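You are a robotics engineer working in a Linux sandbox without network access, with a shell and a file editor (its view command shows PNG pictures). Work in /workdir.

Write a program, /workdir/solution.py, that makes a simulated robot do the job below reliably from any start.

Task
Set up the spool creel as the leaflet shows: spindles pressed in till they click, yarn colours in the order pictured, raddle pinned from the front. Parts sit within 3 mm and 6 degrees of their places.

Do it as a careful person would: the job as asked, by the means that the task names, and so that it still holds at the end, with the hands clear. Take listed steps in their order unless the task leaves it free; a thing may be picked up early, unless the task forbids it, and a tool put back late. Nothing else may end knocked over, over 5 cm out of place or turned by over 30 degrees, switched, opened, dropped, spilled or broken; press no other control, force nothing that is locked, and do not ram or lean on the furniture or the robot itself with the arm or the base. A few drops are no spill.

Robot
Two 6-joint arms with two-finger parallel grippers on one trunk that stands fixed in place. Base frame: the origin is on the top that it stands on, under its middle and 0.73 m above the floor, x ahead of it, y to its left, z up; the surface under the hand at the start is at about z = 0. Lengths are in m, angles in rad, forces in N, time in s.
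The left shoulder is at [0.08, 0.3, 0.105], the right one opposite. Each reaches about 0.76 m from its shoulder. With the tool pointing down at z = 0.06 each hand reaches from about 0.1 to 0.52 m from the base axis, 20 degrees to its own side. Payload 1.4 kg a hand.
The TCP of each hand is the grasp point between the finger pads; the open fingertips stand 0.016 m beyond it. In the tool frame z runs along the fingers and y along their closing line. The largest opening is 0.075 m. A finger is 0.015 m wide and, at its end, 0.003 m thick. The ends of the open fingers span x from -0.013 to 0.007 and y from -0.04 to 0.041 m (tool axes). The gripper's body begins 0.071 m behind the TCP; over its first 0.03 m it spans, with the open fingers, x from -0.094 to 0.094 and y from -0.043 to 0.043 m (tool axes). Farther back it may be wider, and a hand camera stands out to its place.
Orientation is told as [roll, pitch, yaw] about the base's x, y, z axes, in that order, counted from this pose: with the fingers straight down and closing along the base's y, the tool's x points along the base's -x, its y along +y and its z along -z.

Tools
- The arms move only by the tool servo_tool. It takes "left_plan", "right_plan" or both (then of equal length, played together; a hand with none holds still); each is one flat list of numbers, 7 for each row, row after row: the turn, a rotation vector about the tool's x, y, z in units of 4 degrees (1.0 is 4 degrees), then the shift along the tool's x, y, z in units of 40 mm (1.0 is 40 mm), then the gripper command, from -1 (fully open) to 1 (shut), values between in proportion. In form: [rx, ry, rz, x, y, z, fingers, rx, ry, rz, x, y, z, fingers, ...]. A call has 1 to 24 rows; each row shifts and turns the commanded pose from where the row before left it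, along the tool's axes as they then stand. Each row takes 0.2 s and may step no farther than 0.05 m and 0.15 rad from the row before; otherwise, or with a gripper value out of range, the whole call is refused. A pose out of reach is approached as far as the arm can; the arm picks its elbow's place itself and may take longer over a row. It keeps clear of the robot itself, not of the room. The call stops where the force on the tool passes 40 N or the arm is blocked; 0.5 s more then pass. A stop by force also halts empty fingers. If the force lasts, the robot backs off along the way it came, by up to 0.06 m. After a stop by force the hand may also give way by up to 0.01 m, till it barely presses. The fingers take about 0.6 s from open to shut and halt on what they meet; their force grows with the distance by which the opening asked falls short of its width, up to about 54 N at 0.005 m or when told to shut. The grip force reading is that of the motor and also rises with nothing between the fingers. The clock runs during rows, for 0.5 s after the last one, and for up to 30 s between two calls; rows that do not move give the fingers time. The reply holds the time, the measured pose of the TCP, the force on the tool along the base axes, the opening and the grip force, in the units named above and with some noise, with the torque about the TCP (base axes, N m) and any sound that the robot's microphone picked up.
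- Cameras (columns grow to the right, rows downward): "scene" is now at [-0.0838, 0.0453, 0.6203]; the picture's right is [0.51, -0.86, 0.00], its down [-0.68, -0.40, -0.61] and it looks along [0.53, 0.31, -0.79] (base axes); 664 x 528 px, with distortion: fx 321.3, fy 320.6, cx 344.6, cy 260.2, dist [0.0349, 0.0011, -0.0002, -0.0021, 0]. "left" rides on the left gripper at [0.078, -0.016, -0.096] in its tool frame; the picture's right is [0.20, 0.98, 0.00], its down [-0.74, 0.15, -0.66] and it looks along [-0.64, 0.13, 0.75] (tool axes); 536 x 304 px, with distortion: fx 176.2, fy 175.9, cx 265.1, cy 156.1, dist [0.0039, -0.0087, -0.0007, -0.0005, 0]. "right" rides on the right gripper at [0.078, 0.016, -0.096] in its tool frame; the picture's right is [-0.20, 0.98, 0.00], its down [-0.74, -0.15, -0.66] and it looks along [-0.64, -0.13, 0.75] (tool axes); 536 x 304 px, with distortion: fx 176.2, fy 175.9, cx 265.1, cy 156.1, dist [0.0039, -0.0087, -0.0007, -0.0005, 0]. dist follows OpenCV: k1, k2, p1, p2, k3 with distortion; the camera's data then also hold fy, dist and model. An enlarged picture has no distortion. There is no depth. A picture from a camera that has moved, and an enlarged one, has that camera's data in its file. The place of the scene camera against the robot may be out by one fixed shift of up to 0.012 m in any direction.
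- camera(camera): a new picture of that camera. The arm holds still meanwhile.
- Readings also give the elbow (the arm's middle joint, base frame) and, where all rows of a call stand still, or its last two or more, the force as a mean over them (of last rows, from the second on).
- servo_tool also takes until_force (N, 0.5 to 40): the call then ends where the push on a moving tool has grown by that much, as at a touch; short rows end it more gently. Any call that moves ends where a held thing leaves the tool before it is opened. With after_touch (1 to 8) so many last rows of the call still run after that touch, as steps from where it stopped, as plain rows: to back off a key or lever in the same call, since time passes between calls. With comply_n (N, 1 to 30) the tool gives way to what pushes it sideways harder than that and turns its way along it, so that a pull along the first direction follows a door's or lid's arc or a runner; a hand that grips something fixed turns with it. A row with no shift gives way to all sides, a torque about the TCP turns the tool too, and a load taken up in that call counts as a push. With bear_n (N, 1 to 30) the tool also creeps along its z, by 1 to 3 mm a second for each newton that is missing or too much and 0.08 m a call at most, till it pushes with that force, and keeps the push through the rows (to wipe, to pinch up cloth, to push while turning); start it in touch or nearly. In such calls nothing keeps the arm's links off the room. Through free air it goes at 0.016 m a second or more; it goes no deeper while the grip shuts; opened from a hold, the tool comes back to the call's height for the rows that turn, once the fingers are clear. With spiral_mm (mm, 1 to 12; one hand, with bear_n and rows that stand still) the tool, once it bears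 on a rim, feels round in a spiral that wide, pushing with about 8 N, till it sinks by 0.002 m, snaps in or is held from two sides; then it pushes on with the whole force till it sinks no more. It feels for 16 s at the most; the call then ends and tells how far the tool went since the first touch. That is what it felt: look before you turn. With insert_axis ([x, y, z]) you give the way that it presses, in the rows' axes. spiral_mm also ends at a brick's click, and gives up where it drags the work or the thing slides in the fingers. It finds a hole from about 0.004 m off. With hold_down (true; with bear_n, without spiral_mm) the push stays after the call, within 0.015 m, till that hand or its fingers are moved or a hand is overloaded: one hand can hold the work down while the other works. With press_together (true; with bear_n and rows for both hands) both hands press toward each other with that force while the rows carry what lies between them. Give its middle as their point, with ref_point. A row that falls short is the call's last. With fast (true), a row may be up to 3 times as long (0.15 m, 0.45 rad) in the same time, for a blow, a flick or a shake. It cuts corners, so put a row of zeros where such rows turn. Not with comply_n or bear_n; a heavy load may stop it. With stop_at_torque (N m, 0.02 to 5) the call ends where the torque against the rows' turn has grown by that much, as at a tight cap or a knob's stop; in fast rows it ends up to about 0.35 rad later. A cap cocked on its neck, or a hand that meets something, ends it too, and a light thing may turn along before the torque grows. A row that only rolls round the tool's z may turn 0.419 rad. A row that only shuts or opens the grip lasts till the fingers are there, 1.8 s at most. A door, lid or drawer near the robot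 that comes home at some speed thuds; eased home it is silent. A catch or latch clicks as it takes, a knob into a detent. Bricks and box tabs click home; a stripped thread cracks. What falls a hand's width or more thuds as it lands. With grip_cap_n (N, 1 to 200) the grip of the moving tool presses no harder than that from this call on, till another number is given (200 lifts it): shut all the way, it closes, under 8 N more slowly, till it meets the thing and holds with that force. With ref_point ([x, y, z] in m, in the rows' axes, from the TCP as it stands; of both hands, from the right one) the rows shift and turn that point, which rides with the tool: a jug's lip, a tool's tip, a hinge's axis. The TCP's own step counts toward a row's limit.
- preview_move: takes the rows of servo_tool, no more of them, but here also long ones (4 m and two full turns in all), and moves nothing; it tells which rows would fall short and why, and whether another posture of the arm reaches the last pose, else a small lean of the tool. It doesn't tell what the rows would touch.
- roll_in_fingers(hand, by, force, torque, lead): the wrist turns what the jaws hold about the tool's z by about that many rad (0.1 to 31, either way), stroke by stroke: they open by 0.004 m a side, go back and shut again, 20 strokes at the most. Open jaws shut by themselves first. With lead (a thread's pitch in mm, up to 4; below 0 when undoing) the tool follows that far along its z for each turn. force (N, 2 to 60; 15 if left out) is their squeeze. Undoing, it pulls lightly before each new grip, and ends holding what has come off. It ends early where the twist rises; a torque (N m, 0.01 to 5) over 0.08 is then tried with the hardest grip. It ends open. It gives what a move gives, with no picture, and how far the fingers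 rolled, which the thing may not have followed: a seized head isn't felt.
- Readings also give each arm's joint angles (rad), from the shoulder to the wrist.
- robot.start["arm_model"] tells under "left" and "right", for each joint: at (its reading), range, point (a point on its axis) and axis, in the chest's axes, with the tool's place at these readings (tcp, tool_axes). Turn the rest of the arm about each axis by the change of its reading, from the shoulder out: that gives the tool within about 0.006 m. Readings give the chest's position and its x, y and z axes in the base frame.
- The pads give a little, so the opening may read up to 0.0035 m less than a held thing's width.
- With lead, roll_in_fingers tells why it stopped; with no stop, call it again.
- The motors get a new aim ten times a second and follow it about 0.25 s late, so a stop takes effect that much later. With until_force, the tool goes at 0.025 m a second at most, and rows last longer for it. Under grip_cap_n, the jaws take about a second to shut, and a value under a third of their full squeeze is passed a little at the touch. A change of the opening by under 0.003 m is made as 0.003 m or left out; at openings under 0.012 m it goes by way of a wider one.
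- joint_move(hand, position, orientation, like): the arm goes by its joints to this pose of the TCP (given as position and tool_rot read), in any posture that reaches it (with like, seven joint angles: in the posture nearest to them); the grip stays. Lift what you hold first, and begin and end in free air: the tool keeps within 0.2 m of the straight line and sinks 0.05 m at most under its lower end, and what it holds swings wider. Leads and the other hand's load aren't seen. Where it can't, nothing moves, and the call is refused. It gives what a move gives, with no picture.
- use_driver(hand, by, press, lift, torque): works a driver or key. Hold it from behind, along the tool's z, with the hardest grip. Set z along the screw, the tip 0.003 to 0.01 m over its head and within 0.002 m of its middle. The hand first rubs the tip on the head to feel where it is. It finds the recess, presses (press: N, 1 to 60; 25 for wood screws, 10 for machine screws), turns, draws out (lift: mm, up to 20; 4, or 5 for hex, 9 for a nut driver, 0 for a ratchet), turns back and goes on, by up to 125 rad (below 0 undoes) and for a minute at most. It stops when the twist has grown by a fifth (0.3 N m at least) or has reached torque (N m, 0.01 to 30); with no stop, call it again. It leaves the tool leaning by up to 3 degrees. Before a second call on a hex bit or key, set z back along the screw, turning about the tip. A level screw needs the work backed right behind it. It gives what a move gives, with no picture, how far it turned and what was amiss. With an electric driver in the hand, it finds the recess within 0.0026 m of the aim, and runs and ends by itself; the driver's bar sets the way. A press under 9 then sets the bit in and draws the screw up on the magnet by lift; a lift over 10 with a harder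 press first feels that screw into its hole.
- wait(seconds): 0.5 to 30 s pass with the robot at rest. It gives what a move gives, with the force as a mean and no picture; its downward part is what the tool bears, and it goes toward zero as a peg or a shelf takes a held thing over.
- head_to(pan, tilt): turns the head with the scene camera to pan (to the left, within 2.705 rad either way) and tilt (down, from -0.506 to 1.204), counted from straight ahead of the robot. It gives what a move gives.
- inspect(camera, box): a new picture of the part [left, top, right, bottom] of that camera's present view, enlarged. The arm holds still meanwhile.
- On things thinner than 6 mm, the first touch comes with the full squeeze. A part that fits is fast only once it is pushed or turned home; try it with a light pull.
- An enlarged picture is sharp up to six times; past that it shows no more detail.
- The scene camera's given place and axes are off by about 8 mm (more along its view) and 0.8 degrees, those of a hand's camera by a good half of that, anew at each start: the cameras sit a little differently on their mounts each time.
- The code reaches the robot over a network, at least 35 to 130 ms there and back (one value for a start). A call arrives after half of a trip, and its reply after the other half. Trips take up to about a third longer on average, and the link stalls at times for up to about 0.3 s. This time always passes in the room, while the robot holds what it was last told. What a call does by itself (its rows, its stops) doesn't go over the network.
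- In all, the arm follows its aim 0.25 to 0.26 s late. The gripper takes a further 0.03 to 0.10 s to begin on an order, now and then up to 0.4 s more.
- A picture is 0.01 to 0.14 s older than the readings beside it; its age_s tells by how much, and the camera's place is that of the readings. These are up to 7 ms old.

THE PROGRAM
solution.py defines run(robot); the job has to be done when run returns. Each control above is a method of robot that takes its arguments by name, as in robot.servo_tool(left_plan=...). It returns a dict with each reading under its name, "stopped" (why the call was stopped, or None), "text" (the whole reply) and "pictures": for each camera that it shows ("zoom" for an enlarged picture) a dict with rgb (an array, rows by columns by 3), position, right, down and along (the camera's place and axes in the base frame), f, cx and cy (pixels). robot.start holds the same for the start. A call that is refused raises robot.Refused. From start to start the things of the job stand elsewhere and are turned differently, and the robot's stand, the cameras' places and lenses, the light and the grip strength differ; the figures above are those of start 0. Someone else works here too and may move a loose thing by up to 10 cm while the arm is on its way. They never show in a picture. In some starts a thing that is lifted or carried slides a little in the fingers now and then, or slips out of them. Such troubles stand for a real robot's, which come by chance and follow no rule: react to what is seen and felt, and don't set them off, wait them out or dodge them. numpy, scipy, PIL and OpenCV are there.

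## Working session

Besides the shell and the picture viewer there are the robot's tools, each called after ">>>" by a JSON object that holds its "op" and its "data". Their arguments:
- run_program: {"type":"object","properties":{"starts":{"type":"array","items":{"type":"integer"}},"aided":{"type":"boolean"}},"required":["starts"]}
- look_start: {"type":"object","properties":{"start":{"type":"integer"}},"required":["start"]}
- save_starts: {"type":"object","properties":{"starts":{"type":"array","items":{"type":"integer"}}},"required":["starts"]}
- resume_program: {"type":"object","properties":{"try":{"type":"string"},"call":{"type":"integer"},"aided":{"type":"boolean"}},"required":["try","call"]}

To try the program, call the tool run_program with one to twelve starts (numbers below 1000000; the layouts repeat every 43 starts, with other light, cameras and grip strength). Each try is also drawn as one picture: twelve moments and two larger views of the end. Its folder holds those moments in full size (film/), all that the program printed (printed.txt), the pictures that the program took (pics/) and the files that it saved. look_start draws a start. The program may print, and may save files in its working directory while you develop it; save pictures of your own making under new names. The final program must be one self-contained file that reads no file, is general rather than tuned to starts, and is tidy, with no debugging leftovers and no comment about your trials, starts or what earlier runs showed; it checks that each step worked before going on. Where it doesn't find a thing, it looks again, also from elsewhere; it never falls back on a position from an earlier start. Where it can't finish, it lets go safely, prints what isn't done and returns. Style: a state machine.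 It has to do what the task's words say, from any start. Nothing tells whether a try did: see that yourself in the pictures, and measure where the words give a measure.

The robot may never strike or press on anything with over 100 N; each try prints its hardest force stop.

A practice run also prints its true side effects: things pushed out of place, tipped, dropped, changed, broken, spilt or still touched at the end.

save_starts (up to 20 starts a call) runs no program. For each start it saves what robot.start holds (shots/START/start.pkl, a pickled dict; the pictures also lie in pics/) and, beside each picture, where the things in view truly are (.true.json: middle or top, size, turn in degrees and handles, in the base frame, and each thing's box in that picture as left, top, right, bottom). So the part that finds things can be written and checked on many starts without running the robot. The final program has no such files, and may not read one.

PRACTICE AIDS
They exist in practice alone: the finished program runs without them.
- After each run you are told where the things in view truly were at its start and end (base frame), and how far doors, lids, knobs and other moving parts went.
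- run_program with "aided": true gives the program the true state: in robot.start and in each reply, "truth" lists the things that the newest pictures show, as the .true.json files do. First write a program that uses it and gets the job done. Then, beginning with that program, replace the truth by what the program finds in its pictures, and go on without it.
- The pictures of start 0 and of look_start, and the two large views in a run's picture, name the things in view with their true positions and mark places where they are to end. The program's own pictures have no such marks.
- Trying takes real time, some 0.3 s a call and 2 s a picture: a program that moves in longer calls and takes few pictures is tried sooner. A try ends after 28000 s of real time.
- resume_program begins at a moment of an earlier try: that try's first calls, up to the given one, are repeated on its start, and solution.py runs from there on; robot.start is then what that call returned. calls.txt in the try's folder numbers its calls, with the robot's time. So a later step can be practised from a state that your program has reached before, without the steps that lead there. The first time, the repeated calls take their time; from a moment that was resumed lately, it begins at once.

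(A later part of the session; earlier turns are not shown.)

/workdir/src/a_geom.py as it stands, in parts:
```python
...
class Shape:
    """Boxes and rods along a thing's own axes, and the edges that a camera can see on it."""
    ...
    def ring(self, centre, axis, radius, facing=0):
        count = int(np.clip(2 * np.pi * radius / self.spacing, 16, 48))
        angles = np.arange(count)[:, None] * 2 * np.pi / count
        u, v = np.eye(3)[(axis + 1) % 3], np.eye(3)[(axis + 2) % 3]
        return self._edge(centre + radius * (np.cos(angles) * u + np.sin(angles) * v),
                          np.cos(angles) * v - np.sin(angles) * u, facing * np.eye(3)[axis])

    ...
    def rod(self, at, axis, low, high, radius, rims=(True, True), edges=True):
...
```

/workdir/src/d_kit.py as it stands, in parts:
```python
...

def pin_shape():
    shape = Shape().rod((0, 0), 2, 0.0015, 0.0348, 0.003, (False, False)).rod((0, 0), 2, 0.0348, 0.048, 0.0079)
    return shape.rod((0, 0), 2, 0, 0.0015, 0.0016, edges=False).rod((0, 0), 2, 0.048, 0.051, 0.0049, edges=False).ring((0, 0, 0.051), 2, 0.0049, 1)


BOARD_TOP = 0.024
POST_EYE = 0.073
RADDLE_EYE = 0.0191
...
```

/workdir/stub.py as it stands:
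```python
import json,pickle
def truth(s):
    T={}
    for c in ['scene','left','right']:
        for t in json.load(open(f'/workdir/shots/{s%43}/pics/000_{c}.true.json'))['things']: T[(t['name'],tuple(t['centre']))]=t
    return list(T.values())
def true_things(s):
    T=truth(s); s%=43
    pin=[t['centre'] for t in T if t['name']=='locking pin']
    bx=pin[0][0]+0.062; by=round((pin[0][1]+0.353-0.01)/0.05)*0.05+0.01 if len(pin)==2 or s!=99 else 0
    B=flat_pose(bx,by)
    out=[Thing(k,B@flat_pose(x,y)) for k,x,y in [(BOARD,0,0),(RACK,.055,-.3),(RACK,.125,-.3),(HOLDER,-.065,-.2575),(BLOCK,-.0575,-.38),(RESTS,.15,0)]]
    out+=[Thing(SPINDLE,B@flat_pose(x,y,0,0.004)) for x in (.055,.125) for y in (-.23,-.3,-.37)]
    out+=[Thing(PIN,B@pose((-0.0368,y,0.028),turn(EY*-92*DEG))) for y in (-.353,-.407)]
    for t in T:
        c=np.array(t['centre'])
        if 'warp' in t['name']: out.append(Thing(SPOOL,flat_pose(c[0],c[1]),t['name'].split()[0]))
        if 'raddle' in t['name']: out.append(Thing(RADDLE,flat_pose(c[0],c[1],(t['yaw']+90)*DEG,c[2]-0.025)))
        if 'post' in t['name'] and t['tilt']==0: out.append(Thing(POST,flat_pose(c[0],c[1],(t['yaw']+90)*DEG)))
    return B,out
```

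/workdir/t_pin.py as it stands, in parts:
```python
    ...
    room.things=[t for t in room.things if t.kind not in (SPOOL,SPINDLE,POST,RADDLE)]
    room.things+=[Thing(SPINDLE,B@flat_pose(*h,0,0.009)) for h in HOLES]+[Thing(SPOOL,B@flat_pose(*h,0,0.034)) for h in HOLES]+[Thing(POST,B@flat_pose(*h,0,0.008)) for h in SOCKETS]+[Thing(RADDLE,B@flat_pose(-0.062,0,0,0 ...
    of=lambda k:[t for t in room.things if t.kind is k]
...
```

View /workdir/view/a.png

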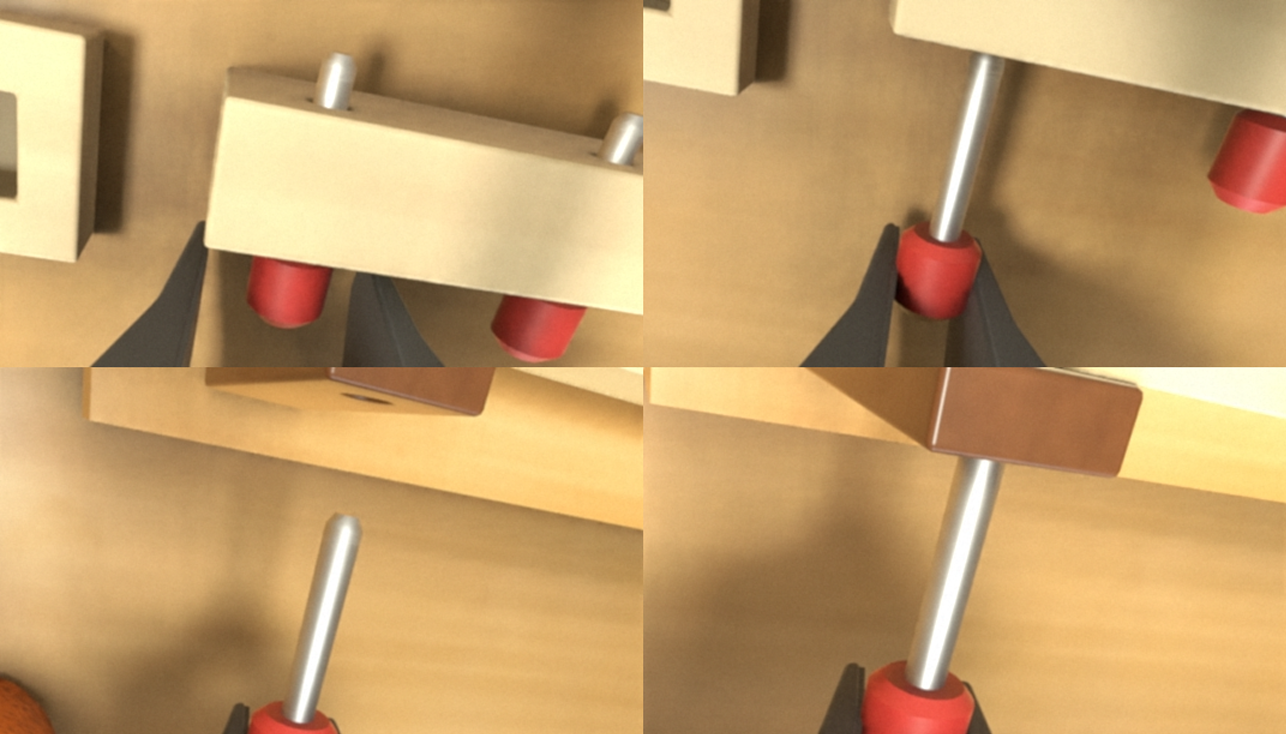

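```bash
cd /workdir && python3 - <<'EOF'
s=open('src/d_kit.py').read()
a=s.index("def pin_shape():"); b=s.index("BOARD_TOP = ")
s=s[:a]+'''def pin_shape():
    shape = Shape(0.001).rod((0, 0), 2, 0.0025, 0.0348, 0.003, (False, False)).rod((0, 0), 2, 0.0378, 0.048, 0.0079)
    shape.rod((0, 0), 2, 0, 0.0025, 0.0016, edges=False).rod((0, 0), 2, 0.0348, 0.051, 0.0049, edges=False)
    return shape.ring((0, 0, 0), 2, 0.0016).ring((0, 0, 0.051), 2, 0.0049)


'''+s[b:]
open('src/d_kit.py','w').write(s)
EOF
sed -i 's/SPINDLE,B@flat_pose(\*h,0,0.009)/SPINDLE,B@flat_pose(*h,0,0.01)/' t_pin.py; python3 t_pin.py | cut -c1-260
```

```text
0 (np.float64(0.31), np.float64(0.36)) pick 
    y=0.495 L-50:2.8 L-40:2.9 L-30:3.3 L-20:4.9 L-60:3.1* L20:3.7 L30:3.8 L80:4.1** L60:5.3 L70:4.3**
    y=0.225 L-50:3.0 L-40:3.6 L-60:3.4* R-50:3.0 R-60:3.3 R80:3.3** R90:2.8** R100:3.4* R70:4.0** R110:4.7
1 (np.float64(0.26), np.float64(0.31)) pick 
    y=0.445 L-50:3.1 L-60:3.6* L20:3.7 L30:3.7 L80:3.6 L90:3.6** L60:5.2 L70:4.1
    y=0.175 L-50:3.3 L-60:3.5* L20:3.8 L30:4.1 L80:3.8 L60:5.5 L70:4.2 R-60:4.2* R90:2.8** R100:3.3** R110:4.5
2 (np.float64(0.31), np.float64(0.21)) pick 
    y=0.345 R100:3.7
    y=0.075 L-50:2.8** L-40:3.0* L-60:3.2** L80:3.7** L60:5.2 L70:4.2** R-50:2.9** R-60:3.3** R80:3.3** R90:3.0* R70:4.1** R100:3.7
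3 (np.float64(0.31), np.float64(0.16)) pick 
    y=0.295 R80:3.3* R90:2.8 R100:3.9
    y=0.025 L80:3.5** L90:3.4** L60:5.2 L70:4.1** R-50:4.5** R-60:4.9** R80:3.4* R90:3.1 R70:4.1** R100:5.0
5 (np.float64(0.21), np.float64(0.21)) pick 
    y=0.345 
    y=0.075 L-60:3.6 L80:3.2 L90:2.8 L100:3.5 L60:5.1 L70:4.0
6 (np.float64(0.26), np.float64(0.21)) pick 
    y=0.345 
    y=0.075 L-50:3.0 L-40:4.2 L-60:3.3 L80:3.3 L90:3.0** L60:5.1 L70:4.1 L100:4.4** R90:3.3** R100:3.5* R110:6.4
8 (np.float64(0.31), np.float64(0.26)) pick 
    y=0.395 L-50:3.8** L-40:5.3 L-60:3.7** L60:5.8 L70:5.4**
    y=0.125 L-50:2.7** L-40:2.9 L-30:3.3 L-60:3.1** L30:3.8 L80:4.2** L60:5.3 L70:4.4** R-50:2.9** R-60:3.3** R80:3.3** R90:2.8** R100:3.5 R70:4.1** R110:6.5
9 (np.float64(0.31), np.float64(-0.24)) pick 
    y=-0.105 L-50:2.9 L-60:3.3 L80:3.3 L90:2.9 L100:3.6 L70:4.1 L110:6.8 R-50:2.8** R-40:2.9** R-30:3.3 R-60:3.1** R30:4.1 R80:4.1** R60:5.3** R70:4.3**
    y=-0.375 R-60:4.2**
13 (np.float64(0.31), np.float64(-0.04)) pick 
    y=0.095 L-50:2.8 L-40:3.0 L-30:4.0 L-60:3.2 L30:4.0 L80:3.9 L60:5.3 L70:4.3 R-50:2.9** R-60:3.3** R80:3.4** R90:3.0* R70:4.1** R100:4.3
    y=-0.175 L-50:3.0 L-60:3.3 L80:3.3 L90:2.9 L100:3.7 L70:4.1 R-50:2.7** R-40:2.8** R-30:3.6 R-60:3.1** R20:3.7 R30:3.8 R60:5.5** R70:4.6**
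15 (np.float64(0.31), np.float64(0.11)) pick 
    y=0.245 L-60:4.0* R-50:3.0* R-60:3.4* R80:3.3* R90:2.8 R100:3.5 R70:4.0*
    y=-0.025 L-50:5.5 L80:3.4* L90:3.1* L70:4.1* R-60:3.2* R80:3.5* R90:3.4 R60:5.2 R70:4.1*
35 (np.float64(0.31), np.float64(0.06)) pick 
    y=0.195 L-50:2.7 L-40:3.0 L-30:4.4 L-60:3.1 L20:3.7 L60:5.7 L70:4.9 R-50:3.0 R-60:3.3 R80:3.3* R90:2.9 R100:3.6 R70:4.1
    y=-0.075 L-50:2.9 L-60:3.3 L80:3.4 L90:3.1* L70:4.1 R-50:2.8 R-40:3.0 R-60:3.2 R80:3.7* R60:5.2 R70:4.2
40 (np.float64(0.26), np.float64(0.41)) pick 
    y=0.545 L-50:3.0 L-40:3.4 L-60:3.3 L20:3.6 L30:3.6 L80:3.3* L90:3.0* L60:5.1 L70:4.1 L100:4.0**
    y=0.275 R-60:5.0 R90:2.8* R100:3.3** R110:4.3* R120:6.4
```

```bash
cd /workdir; ls; wc -l src/*.py *.py
```

```text
__pycache__
an4.py
an8.py
an9.py
build.sh
bundle.pkl
cal0.pkl
cal0.py
cal1.py
cal2.py
dev0.py
dev1.py
dev_trace.py
exp1.py
exp10.py
exp2.py
exp3.py
exp4.py
exp5.py
exp6.py
exp7.py
exp8.py
exp9.py
exp_common.py
fake.py
geo0.py
geo1.py
geo2.py
geo3.py
geo4.py
geo5.py
geo6.py
kin.py
lg.sh
o1.py
pics
runs
sh.py
shots
solution.py
src
start0
stub.py
t_bundle.py
t_cal.py
t_ekf.py
t_pin.py
t_plan.py
tools.py
view
views.pkl
   199 src/a_geom.py
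   122 src/b_body.py
   145 src/c_vision.py
   162 src/d_kit.py
   239 src/e_robot.py
   151 src/f_plan.py
   109 src/g_look.py
   144 src/j_skills.py
     8 an4.py
    10 an8.py
    10 an9.py
    52 cal0.py
    36 cal1.py
    44 cal2.py
    25 dev0.py
    19 dev1.py
    31 dev_trace.py
    20 exp1.py
    11 exp10.py
    13 exp2.py
    23 exp3.py
    12 exp4.py
    42 exp5.py
    31 exp6.py
    31 exp7.py
    14 exp8.py
    24 exp9.py
    49 exp_common.py
    23 fake.py
    90 geo0.py
    22 geo1.py
    39 geo2.py
    33 geo3.py
    14 geo4.py
    30 geo5.py
    28 geo6.py
    33 kin.py
     9 o1.py
     5 sh.py
  1381 solution.py
    20 stub.py
    86 t_bundle.py
    20 t_cal.py
    22 t_ekf.py
    27 t_pin.py
    33 t_plan.py
    26 tools.py
  3717 total
```

```bash
cd /workdir; cat src/a_geom.py src/b_body.py
```

```text
import collections
import itertools

import cv2
import numpy as np
from scipy.spatial.transform import Rotation

EX, EY, EZ = np.eye(3)
DEG = np.pi / 180


# ----------------------------------------------------------------------------------------------
# Poses (4 x 4 matrices) and shapes
# ----------------------------------------------------------------------------------------------

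def turn(vector):
    """Rotation matrix of a rotation vector."""
    return cv2.Rodrigues(np.array(vector, float))[0]


def turn_vector(matrix):
    return Rotation.from_matrix(matrix).as_rotvec()


def pose(position=(0, 0, 0), rotation=None):
    out = np.eye(4)
    out[:3, 3] = position
    if rotation is not None:
        out[:3, :3] = rotation
    return out


def flat_pose(x, y, yaw=0.0, z=0.0):
    return pose((x, y, z), turn(EZ * yaw))


def inverse(a):
    return pose(-a[:3, :3].T @ a[:3, 3], a[:3, :3].T)


def apply(a, points):
    return np.asarray(points, float) @ a[:3, :3].T + a[:3, 3]


def nudged(a, step):
    """Pose a, shifted by step[:3] and turned about its origin by step[3:], in the outer axes."""
    return pose(a[:3, 3] + step[:3], turn(step[3:]) @ a[:3, :3])


def gap(a, b):
    """The step that nudges pose a onto pose b."""
    return np.r_[b[:3, 3] - a[:3, 3], turn_vector(b[:3, :3] @ a[:3, :3].T)]


def shifted(a, shift):
    return pose(a[:3, 3] + shift, a[:3, :3])


def norm(v, axis=None):
    return np.linalg.norm(v, axis=axis)


def unit(v):
    return v / np.maximum(np.linalg.norm(v, axis=-1, keepdims=True), 1e-12)


def angle_between(a, b):
    return float(np.arccos(np.clip(unit(a) @ unit(b), -1, 1)))


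def yaw_of(a):
    return float(np.arctan2(a[1, 0], a[0, 0]))


def wrapped(angle, period=2 * np.pi):
    return (angle + period / 2) % period - period / 2


class Shape:
    """Boxes and rods along a thing's own axes, and the edges that a camera can see on it."""

    def __init__(self, spacing=0.002):
        self.spacing = spacing
        self.boxes, self.rods, self.barrels = [], [], []
        self.points, self.tangents = np.zeros((0, 3)), np.zeros((0, 3))
        self.facing = np.zeros((0, 3))
        self.low, self.high = np.full(3, np.inf), np.full(3, -np.inf)

    def _fill(self, low, high):
        self.low, self.high = np.minimum(self.low, low), np.maximum(self.high, high)

    def _edge(self, points, tangents, facing=(0, 0, 0)):
        self.points = np.vstack([self.points, points])
        self.tangents = np.vstack([self.tangents, np.broadcast_to(tangents, points.shape)])
        self.facing = np.vstack([self.facing, np.broadcast_to(facing, points.shape)])
        return self

    def line(self, a, b, facing=(0, 0, 0)):
        a, b = np.array(a, float), np.array(b, float)
        count = int(np.clip(norm(b - a) / self.spacing, 2, 60))
        return self._edge(a + np.outer((np.arange(count) + 0.5) / count, b - a), unit(b - a), facing)

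    def loop(self, corners, facing=(0, 0, 0)):
        for a, b in zip(corners, np.roll(corners, -1, 0)):
            self.line(a, b, facing)
        return self

    def ring(self, centre, axis, radius, facing=0):
        count = int(np.clip(2 * np.pi * radius / self.spacing, 16, 48))
        angles = np.arange(count)[:, None] * 2 * np.pi / count
        u, v = np.eye(3)[(axis + 1) % 3], np.eye(3)[(axis + 2) % 3]
        return self._edge(centre + radius * (np.cos(angles) * u + np.sin(angles) * v),
                          np.cos(angles) * v - np.sin(angles) * u, facing * np.eye(3)[axis])

    def prism(self, outline, axis, low, high):
        """Edges of a flat outline, drawn out along an axis."""
        ends = [np.insert(np.array(outline, float), axis, level, 1) for level in (low, high)]
        for a, b in zip(*ends):
            self.line(a, b)
        return self.loop(ends[0]).loop(ends[1])

    def box(self, low, high, edges=True):
        low, high = np.array(low, float), np.array(high, float)
        self.boxes.append(((low + high) / 2, (high - low) / 2))
        self._fill(low, high)
        if edges:
            self.prism([low[:2], (high[0], low[1]), high[:2], (low[0], high[1])], 2, low[2], high[2])
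        return self

    def rod(self, at, axis, low, high, radius, rims=(True, True), edges=True):
        a, b = (np.insert(np.array(at, float), axis, level) for level in (low, high))
        self.rods.append(((a + b) / 2, axis, radius, (high - low) / 2))
        self._fill(a - np.insert([radius] * 2, axis, 0), b + np.insert([radius] * 2, axis, 0))
        if edges:
            self.barrels.append((a, b, radius))
            for end, rim in zip((a, b), rims):
                if rim:
                    self.ring(end, axis, radius)
        return self

    def edges_from(self, eye):
        """Points and tangents of the edges, with the rods' outlines as seen from the eye."""
        front = ((eye - self.points) * self.facing).sum(1) >= 0
        points, tangents = [self.points[front]], [self.tangents[front]]
        for a, b, radius in self.barrels:
            along = unit(b - a)
            across = eye - a - along * (along @ (eye - a))
            if norm(across) > 1.2 * radius:
                cosine = radius / norm(across)
                count = int(np.clip(norm(b - a) / self.spacing, 3, 40))
                spine = a + np.outer((np.arange(count) + 0.5) / count, b - a)
                for sign in (1, -1):
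                    side = sign * np.sqrt(1 - cosine ** 2) * np.cross(along, unit(across))
                    points.append(spine + radius * (cosine * unit(across) + side))
                    tangents.append(np.tile(along, (count, 1)))
        return np.vstack(points), np.vstack(tangents)

    def first_hit(self, eye, points, grow=0.0):
        """How far along each line from the eye to a point the shape begins (1: at the point)."""
        way = points - eye
        way = np.where(np.abs(way) < 1e-9, 1e-9, way)
        best = np.full(len(points), np.inf)
        for centre, half in self.boxes:
            a, b = (centre - half - grow - eye) / way, (centre + half + grow - eye) / way
            near, far = np.minimum(a, b).max(1), np.maximum(a, b).min(1)
            best = np.where((near < far) & (far > 0), np.minimum(best, near), best)
        for centre, axis, radius, half in self.rods:
            flat = [i for i in range(3) if i != axis]
            start, d = (eye - centre)[flat], way[:, flat]
            square, middle = (d * d).sum(1), -(d @ start)
            root = middle ** 2 - square * (start @ start - (radius + grow) ** 2)
            reach = np.sqrt(np.maximum(root, 0))
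            a, b = ((centre[axis] + s * (half + grow) - eye[axis]) / way[:, axis] for s in (-1, 1))
            near = np.maximum((middle - reach) / square, np.minimum(a, b))
            far = np.minimum((middle + reach) / square, np.maximum(a, b))
            best = np.where((root > 0) & (near < far) & (far > 0), np.minimum(best, near), best)
        return best

    def distance(self, points):
        """Signed distance of points from the shape."""
        best = np.full(len(points), np.inf)
        beyond = [np.abs(points - centre) - half for centre, half in self.boxes]
        for centre, axis, radius, half in self.rods:
            d = points - centre
            beyond.append(np.c_[norm(np.delete(d, axis, 1), 1) - radius, np.abs(d[:, axis]) - half])
        for d in beyond:
            best = np.minimum(best, norm(np.maximum(d, 0), 1) + np.minimum(d.max(1), 0))
        return best

    def corners(self):
        """Corners of the box round the whole shape."""
        return np.array(list(itertools.product(*zip(self.low, self.high))))

    def skin(self, spacing):
        """Points spread over the surface."""
        ticks = [np.linspace(a, b, int((b - a) / 0.001) + 1) for a, b in zip(self.low, self.high)]
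        grid = np.stack(np.meshgrid(*ticks), -1).reshape(-1, 3)
        points = np.vstack([self.points, grid[np.abs(self.distance(grid)) < 0.0005]])
        return points[np.unique(np.round(points / spacing), axis=0, return_index=True)[1]]


# ----------------------------------------------------------------------------------------------
# The arms: kinematics and bodies. Joint angles count from the upper arm upright, the rest level.
# ----------------------------------------------------------------------------------------------

JOINT_AXES = (2, 1, 1, 1, 2, 0)
JOINT_PLACES = np.array([(0, 0, 0), (0.02, 0, 0.105), (0, 0, 0.264), (0.245, 0, 0.06), (0.074, 0, 0), (0, 0, 0)])
JOINT_LOW = np.array([-2.58, -1.536, -1.25, -1.536, -1.536, -2.059])
JOINT_HIGH = np.array([2.58, 2.059, 1.483, 1.536, 1.536, 2.059])
FLANGE = pose((0.166, 0, -0.044), turn(EY * np.pi / 2))
WIDEST = 0.075
FINGERTIP = 0.016


def link_poses(q):
    """Poses of the six links in the arm's base frame, the last one being the tool's. q: (..., 6)."""
    q = np.asarray(q, float)
    poses = []
    for j, axis in enumerate(JOINT_AXES):
        step = np.zeros(q.shape[:-1] + (4, 4)) + pose(JOINT_PLACES[j])
        u, v = (axis + 1) % 3, (axis + 2) % 3
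        step[..., u, u] = step[..., v, v] = np.cos(q[..., j])
        step[..., v, u], step[..., u, v] = np.sin(q[..., j]), -np.sin(q[..., j])
        poses.append(poses[-1] @ step if poses else step)
    poses[-1] = poses[-1] @ FLANGE
    return np.stack(poses, -3)


def tool_pose(q):
    return link_poses(q)[..., -1, :, :]


def joints_for(tools):
    """Joint angles for tool poses in the arm's base frame; not a number where out of reach."""
    wrist = tools @ inverse(FLANGE)
    x, y, z = np.moveaxis(wrist[..., :3, 3], -1, 0)
    swing = np.arctan2(y, x)
    cosine, sine = np.cos(swing)[..., None], np.sin(swing)[..., None]
    ahead = cosine * wrist[..., 0, :3] + sine * wrist[..., 1, :3]
    aside = cosine * wrist[..., 1, :3] - sine * wrist[..., 0, :3]
    pitch = wrapped(np.arctan2(-wrist[..., 2, 0], ahead[..., 0]) - np.pi / 2) + np.pi / 2
    out = np.hypot(x, y) - JOINT_PLACES[1, 0] - JOINT_PLACES[4, 0] * np.cos(pitch)
    up = z - JOINT_PLACES[1, 2] + JOINT_PLACES[4, 0] * np.sin(pitch)
    upper, fore, span = JOINT_PLACES[2, 2], norm(JOINT_PLACES[3]), np.hypot(out, up)
    with np.errstate(invalid="ignore"):
        shoulder = np.arctan2(out, up) - np.arccos((span ** 2 + upper ** 2 - fore ** 2) / (2 * span * upper))
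        elbow = np.arccos((span ** 2 - upper ** 2 - fore ** 2) / (2 * upper * fore))
    elbow = elbow - np.arctan2(JOINT_PLACES[3, 0], JOINT_PLACES[3, 2])
    return np.stack([swing, shoulder, elbow, pitch - shoulder - elbow, np.arcsin(np.clip(aside[..., 0], -1, 1)),
                     np.arctan2(-aside[..., 2], aside[..., 1])], -1)


def joint_room(q):
    """Angle left to the nearest joint limit; below zero where the pose is out of reach."""
    return np.nan_to_num(np.minimum(q - JOINT_LOW, JOINT_HIGH - q).min(-1), nan=-1.0)


def finger_section(z):
    """Thickness of a finger, and the x of its slanted edge, at a z of the tool's frame."""
    return (np.interp(z, (-0.058, -0.028, -0.008, 0.016), (0.024, 0.014, 0.007, 0.003)),
            np.interp(z, (-0.05, -0.035, 0.016), (-0.095, -0.055, -0.008)))


def finger_balls(opening):
    """Balls (x, y, z, radius) that fill both fingers."""
    balls = []
    for z in (0.0135, 0.009, 0.004, -0.0015, -0.008, -0.016, -0.026, -0.038, -0.05):
        thickness, slant = finger_section(z)
        radius = max(thickness / 2, 0.0025)
        first, last = 0.007 - radius, slant + radius
        for x in np.linspace(first, last, int((first - last) / (1.7 * radius)) + 2):
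            balls += [(x, side * (opening + thickness) / 2, z, radius) for side in (1, -1)]
    return np.array(balls)


def hand_balls(camera):
    """Balls that fill the gripper's body and its camera."""
    body = [(x, y, -0.07, 0.018) for x in (-0.08, -0.056, -0.031, -0.007) for y in (-0.028, 0, 0.028)]
    motor = [(-0.044, 0, z, 0.034) for z in (-0.11, -0.14, -0.17)]
    seat = np.array(camera) + (0.005, 0, -0.016)
    return np.array(body + motor + [(*seat, 0.023), (0.048, seat[1], -0.107, 0.012), (0.02, seat[1], -0.1, 0.012)])


def gripper_shape(opening):
    """What the gripper hides from its camera."""
    shape = Shape().box((-0.094, -0.043, -0.083), (0.007, 0.043, -0.052), False)
    for side in (1, -1):
        for front, back in itertools.pairwise((0.016, 0.01, 0.003, -0.005, -0.014, -0.025, -0.038, -0.052)):
            thickness, slant = finger_section(back)
            inner, outer = sorted((side * opening / 2, side * (opening / 2 + thickness)))
            shape.box((slant, inner, back), (0.007, outer, front), False)
    return shape


def finger_edges(opening):
    """The edges of the fingers that the hand's camera sees."""
    shape = Shape()
    for side in (1, -1):
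        def at(x, y, z):
            return x, side * (opening / 2 + y), z
        shape.line(at(0.007, 0.0003, 0.016), at(0.007, 0.0025, 0.016))
        shape.line(at(0.007, 0.0028, 0.014), at(0.007, 0.006, -0.004))
        shape.line(at(0.007, 0.00715, -0.01), at(0.007, 0.0197, -0.04))
        shape.line(at(-0.0121, 0, 0.012), at(-0.0462, 0.0018, -0.028), (0, -side, 0))
    return shape


LINKS = [
    Shape().rod((0, 0), 2, 0, 0.085, 0.036).rod((0.02, 0.105), 1, -0.037, 0.037, 0.034),
    Shape().box((-0.028, -0.03, 0.02), (0.028, 0.03, 0.25)).rod((0, 0.264), 1, -0.042, 0.042, 0.036),
    Shape().box((0, -0.042, 0), (0.09, 0.042, 0.085)).box((0.09, -0.025, 0.035), (0.275, 0.025, 0.085)),
    Shape().rod((0.074, 0), 2, 0.02, 0.085, 0.032).box((0, -0.035, -0.02), (0.06, 0.035, 0.06)),
    Shape().rod((0, 0), 0, -0.035, 0.04, 0.032),
    Shape().box((-0.094, -0.043, -0.083), (0.007, 0.043, -0.05)).rod((-0.044, 0), 2, -0.175, -0.083, 0.031)
    .box((-0.05, -0.045, -0.05), (0.007, 0.045, FINGERTIP)).box((0, -0.035, -0.13), (0.102, 0.035, -0.094)),
]
LINK_BALLS = {
    1: np.array([(0, 0, z, 0.038) for z in (0.09, 0.135, 0.18, 0.225)] + [(0, 0, 0.264, 0.052)]),
    2: np.array([(0.03, 0, 0.05, 0.055)] + [(x, 0, 0.06, 0.036) for x in (0.1, 0.15, 0.2)] + [(0.245, 0, 0.06, 0.045)]),
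    3: np.array([(0.04, 0, 0.045, 0.042), (0.074, 0, 0.055, 0.042)]),
}
```

```bash
cd /workdir; cat src/c_vision.py src/d_kit.py
```

```text
# ----------------------------------------------------------------------------------------------
# Pictures, and fitting the edges of known shapes to them
# ----------------------------------------------------------------------------------------------

def camera_pose(picture):
    axes = np.array([picture["right"], picture["down"], picture["along"]], float).T
    return pose(picture["position"], Rotation.from_matrix(axes).as_matrix())


class View:
    """A picture without distortion. told is the camera's pose as read, eye the best known one."""

    def __init__(self, picture):
        self.rgb = np.ascontiguousarray(picture["rgb"])
        self.f, self.centre = picture["f"], np.array([picture["cx"], picture["cy"]])
        self.size = np.array(self.rgb.shape[1::-1])
        self.told = self.eye = camera_pose(picture)
        self.smooth = cv2.GaussianBlur(self.rgb.astype(np.float32), (0, 0), 0.7)

    def pixels(self, local):
        return local[..., :2] / np.maximum(local[..., 2:], 1e-3) * self.f + self.centre

    def project(self, points):
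        return self.pixels(apply(inverse(self.eye), points))

    def inside(self, pixels, border=3):
        return ((pixels > border) & (pixels < self.size - 1 - border)).all(-1)

    def rays(self, pixels):
        flat = (np.asarray(pixels, float) - self.centre) / self.f
        return np.concatenate([flat, np.ones_like(flat[..., :1])], -1) @ self.eye[:3, :3].T

    def on_level(self, pixels, z):
        rays = self.rays(pixels)
        return self.eye[:3, 3] + rays * (z - self.eye[2, 3]) / np.minimum(rays[..., 2:], -1e-3)

    def sample(self, pixels, image=None):
        """Values of the image at an array of pixels of any shape."""
        image = self.smooth if image is None else image
        flat = pixels.reshape(-1, 2).astype(np.float32)
        grid = np.pad(flat, ((0, 512 - len(flat) % 512), (0, 0))).reshape(-1, 512, 2)
        values = cv2.remap(image, grid, None, cv2.INTER_LINEAR, borderMode=cv2.BORDER_REPLICATE)
        return values.reshape(-1, *image.shape[2:])[:len(flat)].reshape(pixels.shape[:-1] + image.shape[2:])


def visible_edges(view, shape, placed, hiders=(), most=260):
    """Edge points and tangents that show in the view. Poses are given in the camera's frame."""
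    eye = inverse(placed)[:3, 3]
    points, tangents = shape.edges_from(eye)
    local = apply(placed, points)
    keep = (local[:, 2] > 0.02) & view.inside(view.pixels(local))
    keep &= norm(np.cross(tangents, unit(points - eye)), 1) > 0.15
    points, tangents, local = points[keep], tangents[keep], local[keep]
    keep = shape.first_hit(eye, points, -0.0002) > 1 - 0.0008 / norm(local, 1)
    for other, other_placed, grow in hiders:
        back = inverse(other_placed)
        keep &= other.first_hit(back[:3, 3], apply(back, local), grow) > 1 - 0.004 / norm(local, 1)
    chosen = np.flatnonzero(keep)
    if len(chosen) > most:
        chosen = chosen[np.linspace(0, len(chosen) - 1, most).astype(int)]
    return points[chosen], tangents[chosen]


def edge_normals(view, placed, points, tangents):
    pixels = view.pixels(apply(placed, points))
    along = unit(view.pixels(apply(placed, points + 1e-4 * tangents)) - pixels)
    return pixels, along[:, ::-1] * (1, -1)


def edge_candidates(view, pixels, normals, reach, count=3):
    """Offsets along the normals of the clearest edges within reach, and how clear each is (0..1)."""
    steps = np.arange(-reach - 2, reach + 3)
    aside = np.array([-1.5, 0, 1.5])[:, None, None, None] * (normals[:, ::-1] * (1, -1))[:, None]
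    where = pixels[:, None] + steps[:, None] * normals[:, None]
    colours = view.sample(where + aside).mean(0)
    level = (colours[:, 3:-1] + colours[:, 1:-3]).mean(2) / 2 + 50
    slope = norm(colours[:, 2:] - colours[:, :-2], 2)
    before, middle, after = slope[:, :-2], slope[:, 1:-1], slope[:, 2:]
    peaks = np.where((middle > before) & (middle >= after) & view.inside(where[:, 2:-2], 1), middle / level, 0)
    offsets = steps[2:-2] + 0.5 * (before - after) / np.minimum(before - 2 * middle + after, -1e-6)
    order = np.argsort(-peaks, 1)[:, :count]
    clear = np.clip((np.take_along_axis(peaks, order, 1) - 0.03) / 0.12, 0, 1)
    return np.take_along_axis(offsets, order, 1), clear


class Fit:
    """Finds the parameters at which the edges of shapes lie on the edges in pictures.

    scene(x) lists (view, shape, the shape's pose in the camera's frame, hiders) for parameters x,
    which are expected about zero with the given covariance.
    """

    def __init__(self, scene, covariance, start=None):
        self.scene, self.prior = scene, np.linalg.inv(covariance)
        self.x = np.zeros(len(covariance)) if start is None else np.array(start, float)
        self.covariance, self.information = covariance, np.zeros_like(covariance)
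        self.support, self.counts = [], []

    def _measure(self, reach):
        terms = self.scene(self.x)
        moved = [self.scene(self.x + 1e-5 * e) for e in np.eye(len(self.x))]
        found = []
        for k, (view, shape, placed, hiders) in enumerate(terms):
            points, tangents = visible_edges(view, shape, placed, hiders)
            pixels, normals = edge_normals(view, placed, points, tangents)
            slopes = [((view.pixels(apply(m[k][2], points)) - pixels) * normals).sum(1) / 1e-5 for m in moved]
            found.append((np.array(slopes).T, *edge_candidates(view, pixels, normals, reach)))
        self.counts = [len(f[0]) for f in found]
        return [np.vstack(part) for part in zip(*found)]

    def _best_step(self, slopes, offsets, clear, widths, step):
        for width in widths:
            misses = offsets - (slopes @ step)[:, None]
            weights = clear * np.exp(-0.5 * (misses / width) ** 2)
            weights /= weights.sum(1, keepdims=True) + 0.3
            noise = 4 * max(width, 1.0) ** 2
            information = slopes.T @ (weights.sum(1)[:, None] * slopes) / noise
            pull = slopes.T @ (weights * offsets).sum(1) / noise - self.prior @ self.x
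            step = np.linalg.solve(information + self.prior, pull)
        misses = offsets - (slopes @ step)[:, None]
        hits = (clear * np.exp(-0.5 * (misses / 1.2) ** 2)).max(1)
        score = hits.sum() - 0.5 * (self.x + step) @ self.prior @ (self.x + step)
        return score, step, information, hits

    def run(self, reach=12, tries=12):
        """Fits within so many pixels of the start, from several first guesses; returns itself."""
        random = np.random.default_rng(0)
        for stage, now in enumerate((reach, max(4, reach // 3), 3)):
            slopes, offsets, clear = self._measure(int(now))
            if not len(slopes):
                self.support = [0.0] * len(self.counts)
                return self
            zero = np.zeros(len(self.x))
            results = [self._best_step(slopes, offsets, clear, np.geomspace(now / 2, 0.8, 8), zero)]
            for _ in range(tries if stage == 0 else 0):
                guess = random.multivariate_normal(zero, self.covariance)
                guess *= min(1, 0.5 * now / (np.std(slopes @ guess) + 1e-9))
                results.append(self._best_step(slopes, offsets, clear, np.geomspace(max(now / 4, 1), 0.8, 8), guess))
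            self.score, step, self.information, hits = max(results, key=lambda r: r[0])
            self.x = self.x + step
        self.covariance = np.linalg.inv(self.information + self.prior)
        self.support = [float(h.mean()) if len(h) else 0.0 for h in np.split(hits, np.cumsum(self.counts)[:-1])]
        return self


# ----------------------------------------------------------------------------------------------
# The kit. A part's origin is the end that goes in first, and its z points out of its seat.
# ----------------------------------------------------------------------------------------------

PAD = np.array([-0.003, 0, 0.003])
DOWN = np.diag([-1.0, 1.0, -1.0])
Grasp = collections.namedtuple("Grasp", "tool width cost")


def grasps(width, heights, tilts, azimuth=0, along=(0,)):
    """Tool poses in a part's frame. heights maps where the pads may sit to what that costs."""
    found = []
    for (height, cost), tilt, y in itertools.product(heights.items(), tilts, along):
        rotation = turn(EZ * azimuth * DEG) @ turn(-EY * tilt * DEG) @ DOWN
        found.append(Grasp(pose((0, y, height), rotation) @ pose(-PAD), width, cost))
    return found


class Kind:
    """A sort of thing: its shape, and how many turns about its z look alike."""

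    def __init__(self, name, shape, turns=1):
        self.name, self.shape, self.round = name, shape, turns > 2
        self.turns = np.array([flat_pose(0, 0, 2 * np.pi * k / turns) for k in range(turns)])
        self.corners = shape.corners()
        self.middle = self.corners.mean(0)


class Part(Kind):
    """A sort of thing that is to be put into a seat.

    On the way there its feet meet mouths at these heights over the seat, a taper as long as lead
    guides them in, stir is how widely it feels for them, and pushes are the forces that seat it.
    """

    def __init__(self, name, shape, turns, holds, mouths, lead, stir, pushes, squeeze=200, feet=((0, 0, 0),)):
        super().__init__(name, shape, turns)
        self.mouths, self.lead, self.pushes, self.squeeze = mouths, lead, pushes, squeeze
        self.stir, self.feet = np.array(stir), np.array(feet, float)
        skin = shape.skin(0.009)
        self.balls = np.c_[skin, np.full(len(skin), 0.001)]
        hand = np.vstack([hand_balls((0.078, y, -0.096)) for y in (0.016, -0.016)])
        self.grasps = [g for g in holds if (shape.distance(apply(g.tool, hand[:, :3])) - hand[:, 3]).min() > 0.004]


class Thing:
    def __init__(self, kind, placed, colour=None):
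        self.kind, self.pose, self.colour = kind, placed, colour
        self.seated = False

    @property
    def pivot(self):
        """The point of its own that it turns about when it gives."""
        return np.zeros(3) if self.seated else self.kind.middle

    @property
    def name(self):
        return f"{self.colour} {self.kind.name}" if self.colour else self.kind.name

    @property
    def middle(self):
        return apply(self.pose, self.kind.middle)

    def corners(self):
        return apply(self.pose, self.kind.corners)


def socket(shape, x, y, z, half_x, half_y):
    return shape.loop(np.array([(x + a * half_x, y + b * half_y, z) for a, b in ((1, 1), (-1, 1), (-1, -1), (1, -1))]), EZ)


def board_shape():
    shape = Shape().box((-0.087, -0.17, 0), (0.087, 0.17, BOARD_TOP))
    for x, y in HOLES:
        shape.ring((x, y, BOARD_TOP), 2, 0.0041, 1)
    for x, y in SOCKETS:
        socket(shape, x, y, BOARD_TOP, 0.0092, 0.0072)
    return shape


def holder_shape():
    shape = Shape().box((-0.0219, -0.0523, 0), (0.0219, 0.0523, 0.0177))
    for y in (0.0325, -0.0325):
        socket(shape, 0, y, 0.0177, 0.01, 0.008)
    return shape


def rests_shape():
    shape = Shape()
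    for y, side in itertools.product((0.09, -0.09), (1, -1)):
        near, far = sorted((side * 0.006, side * 0.0148))
        shape.box((near, y - 0.0118, 0), (far, y + 0.0118, 0.0171))
    return shape


def spindle_shape():
    shape = Shape().rod((0, 0), 2, 0, 0.0143, 0.004, (False, False)).rod((0, 0), 2, 0.0143, 0.0252, 0.0119)
    return shape.rod((0, 0), 2, 0.0252, 0.103, 0.004, (False, False)).rod((0, 0), 2, 0.103, 0.106, 0.002, edges=False)


def spool_shape():
    shape = Shape().rod((0, 0), 2, 0.002, 0.066, 0.0218).rod((0, 0), 2, 0, 0.068, 0.007, edges=False)
    return shape.ring((0, 0, 0.068), 2, 0.0046, 1).ring((0, 0, 0), 2, 0.0046, -1)


def post_shape():
    shape = Shape().box((-0.009, -0.007, 0.0016), (0.009, 0.007, 0.016)).box((-0.007, -0.005, 0), (0.007, 0.005, 0.002), False)
    shape.box((-0.01475, -0.01175, 0.016), (0.01475, 0.01175, 0.0617), False)
    half = [(0.01475, 0.016), (0.01475, 0.0856), (0.00555, 0.0856), (0.00555, 0.0617)]
    shape.prism(half + [(-x, z) for x, z in half[::-1]], 1, -0.01175, 0.01175)
    for side in (1, -1):
        near, far = sorted((side * 0.00555, side * 0.01475))
        shape.box((near, -0.01175, 0.0617), (far, 0.01175, 0.0856), False)
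        shape.ring((side * 0.015, 0, POST_EYE), 0, 0.0035, side)
    return shape


def raddle_shape():
    shape = Shape().box((-0.0049, -0.1222, 0), (0.0049, 0.1222, 0.009), False).box((-0.0049, -0.15, 0.009), (0.0049, 0.15, 0.0294), False)
    half = [(0.1222, 0), (0.1222, 0.009), (0.1499, 0.009), (0.1499, 0.0294)]
    shape.prism(half + [(-y, z) for y, z in half[::-1]], 0, -0.0049, 0.0049)
    for end in (1, -1):
        for side in (1, -1):
            shape.ring((side * 0.005, end * 0.135, RADDLE_EYE), 0, 0.0038, side)
        for y in (0.025, 0.05, 0.075, 0.1):
            shape.rod((0, end * y), 2, 0.0294, 0.049, 0.0019, (False, False))
    return shape


def pin_shape():
    shape = Shape(0.001).rod((0, 0), 2, 0.0025, 0.0348, 0.003, (False, False)).rod((0, 0), 2, 0.0378, 0.048, 0.0079)
    shape.rod((0, 0), 2, 0, 0.0025, 0.0016, edges=False).rod((0, 0), 2, 0.0348, 0.051, 0.0049, edges=False)
    return shape.ring((0, 0, 0), 2, 0.0016).ring((0, 0, 0.051), 2, 0.0049)


BOARD_TOP = 0.024
POST_EYE = 0.073
RADDLE_EYE = 0.0191
HOLES = np.array([(0.058, 0.125), (0, 0.075), (0.058, 0.025), (0, -0.025), (0.058, -0.075), (0, -0.125)])
SOCKETS = np.array([(-0.062, 0.135), (-0.062, -0.135)])

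BOARD = Kind("base", board_shape())
RACK = Kind("spindle rack", Shape().box((-0.015, -0.09, 0), (0.015, 0.09, 0.0177)))
HOLDER = Kind("post holder", holder_shape())
BLOCK = Kind("pin block", Shape().box((-0.0124, -0.0449, 0), (0.0124, 0.0449, 0.0396)))
RESTS = Kind("raddle rests", rests_shape())

SPINDLE = Part("spindle", spindle_shape(), 24,
               grasps(0.008, {0.058: 0, 0.07: 0.15, 0.085: 0.4, 0.097: 0.8}, range(0, 76, 15)),
               mouths=(0.014,), lead=0.001, stir=(0.0018, 0.0018, 0), pushes=(14, 22, 29, 34))
SPOOL = Part("spool", spool_shape(), 24, grasps(0.044, {0.04: 0, 0.052: 0.1}, range(-30, 76, 15)),
             mouths=(0.08,), lead=0.003, stir=(0.0015, 0.0015, 0), pushes=(3,), squeeze=25)
POST = Part("post", post_shape(), 2,
            grasps(0.024, {0.048: 0}, range(-60, 76, 15)) + grasps(0.03, {0.055: 0, 0.075: 0.15}, range(-60, 76, 15), 90),
            mouths=(0.016,), lead=0.002, stir=(0.0015, 0.0015, 0), pushes=(12,))
RADDLE = Part("raddle", raddle_shape(), 2, grasps(0.01, {0.02: 0}, range(-45, 46, 15), 90, (0, 0.037, -0.037, 0.062, -0.062)),
              mouths=(0.0236, 0.009), lead=0.002, stir=(0.0015, 0.002, 0.01), pushes=(8,), feet=((0, 0.135, 0), (0, -0.135, 0)))
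PIN = Part("pin", pin_shape(), 24,
           grasps(0.016, {0.0505: 0, 0.0525: 0.3, 0.055: 0.8}, range(-60, 31, 10)) + grasps(0.016, {0.048: 0, 0.051: 0.5}, range(60, 121, 10)),
           mouths=(0.0348,), lead=0.0015, stir=(0.0015, 0.0015, 0), pushes=(4, 8))
```

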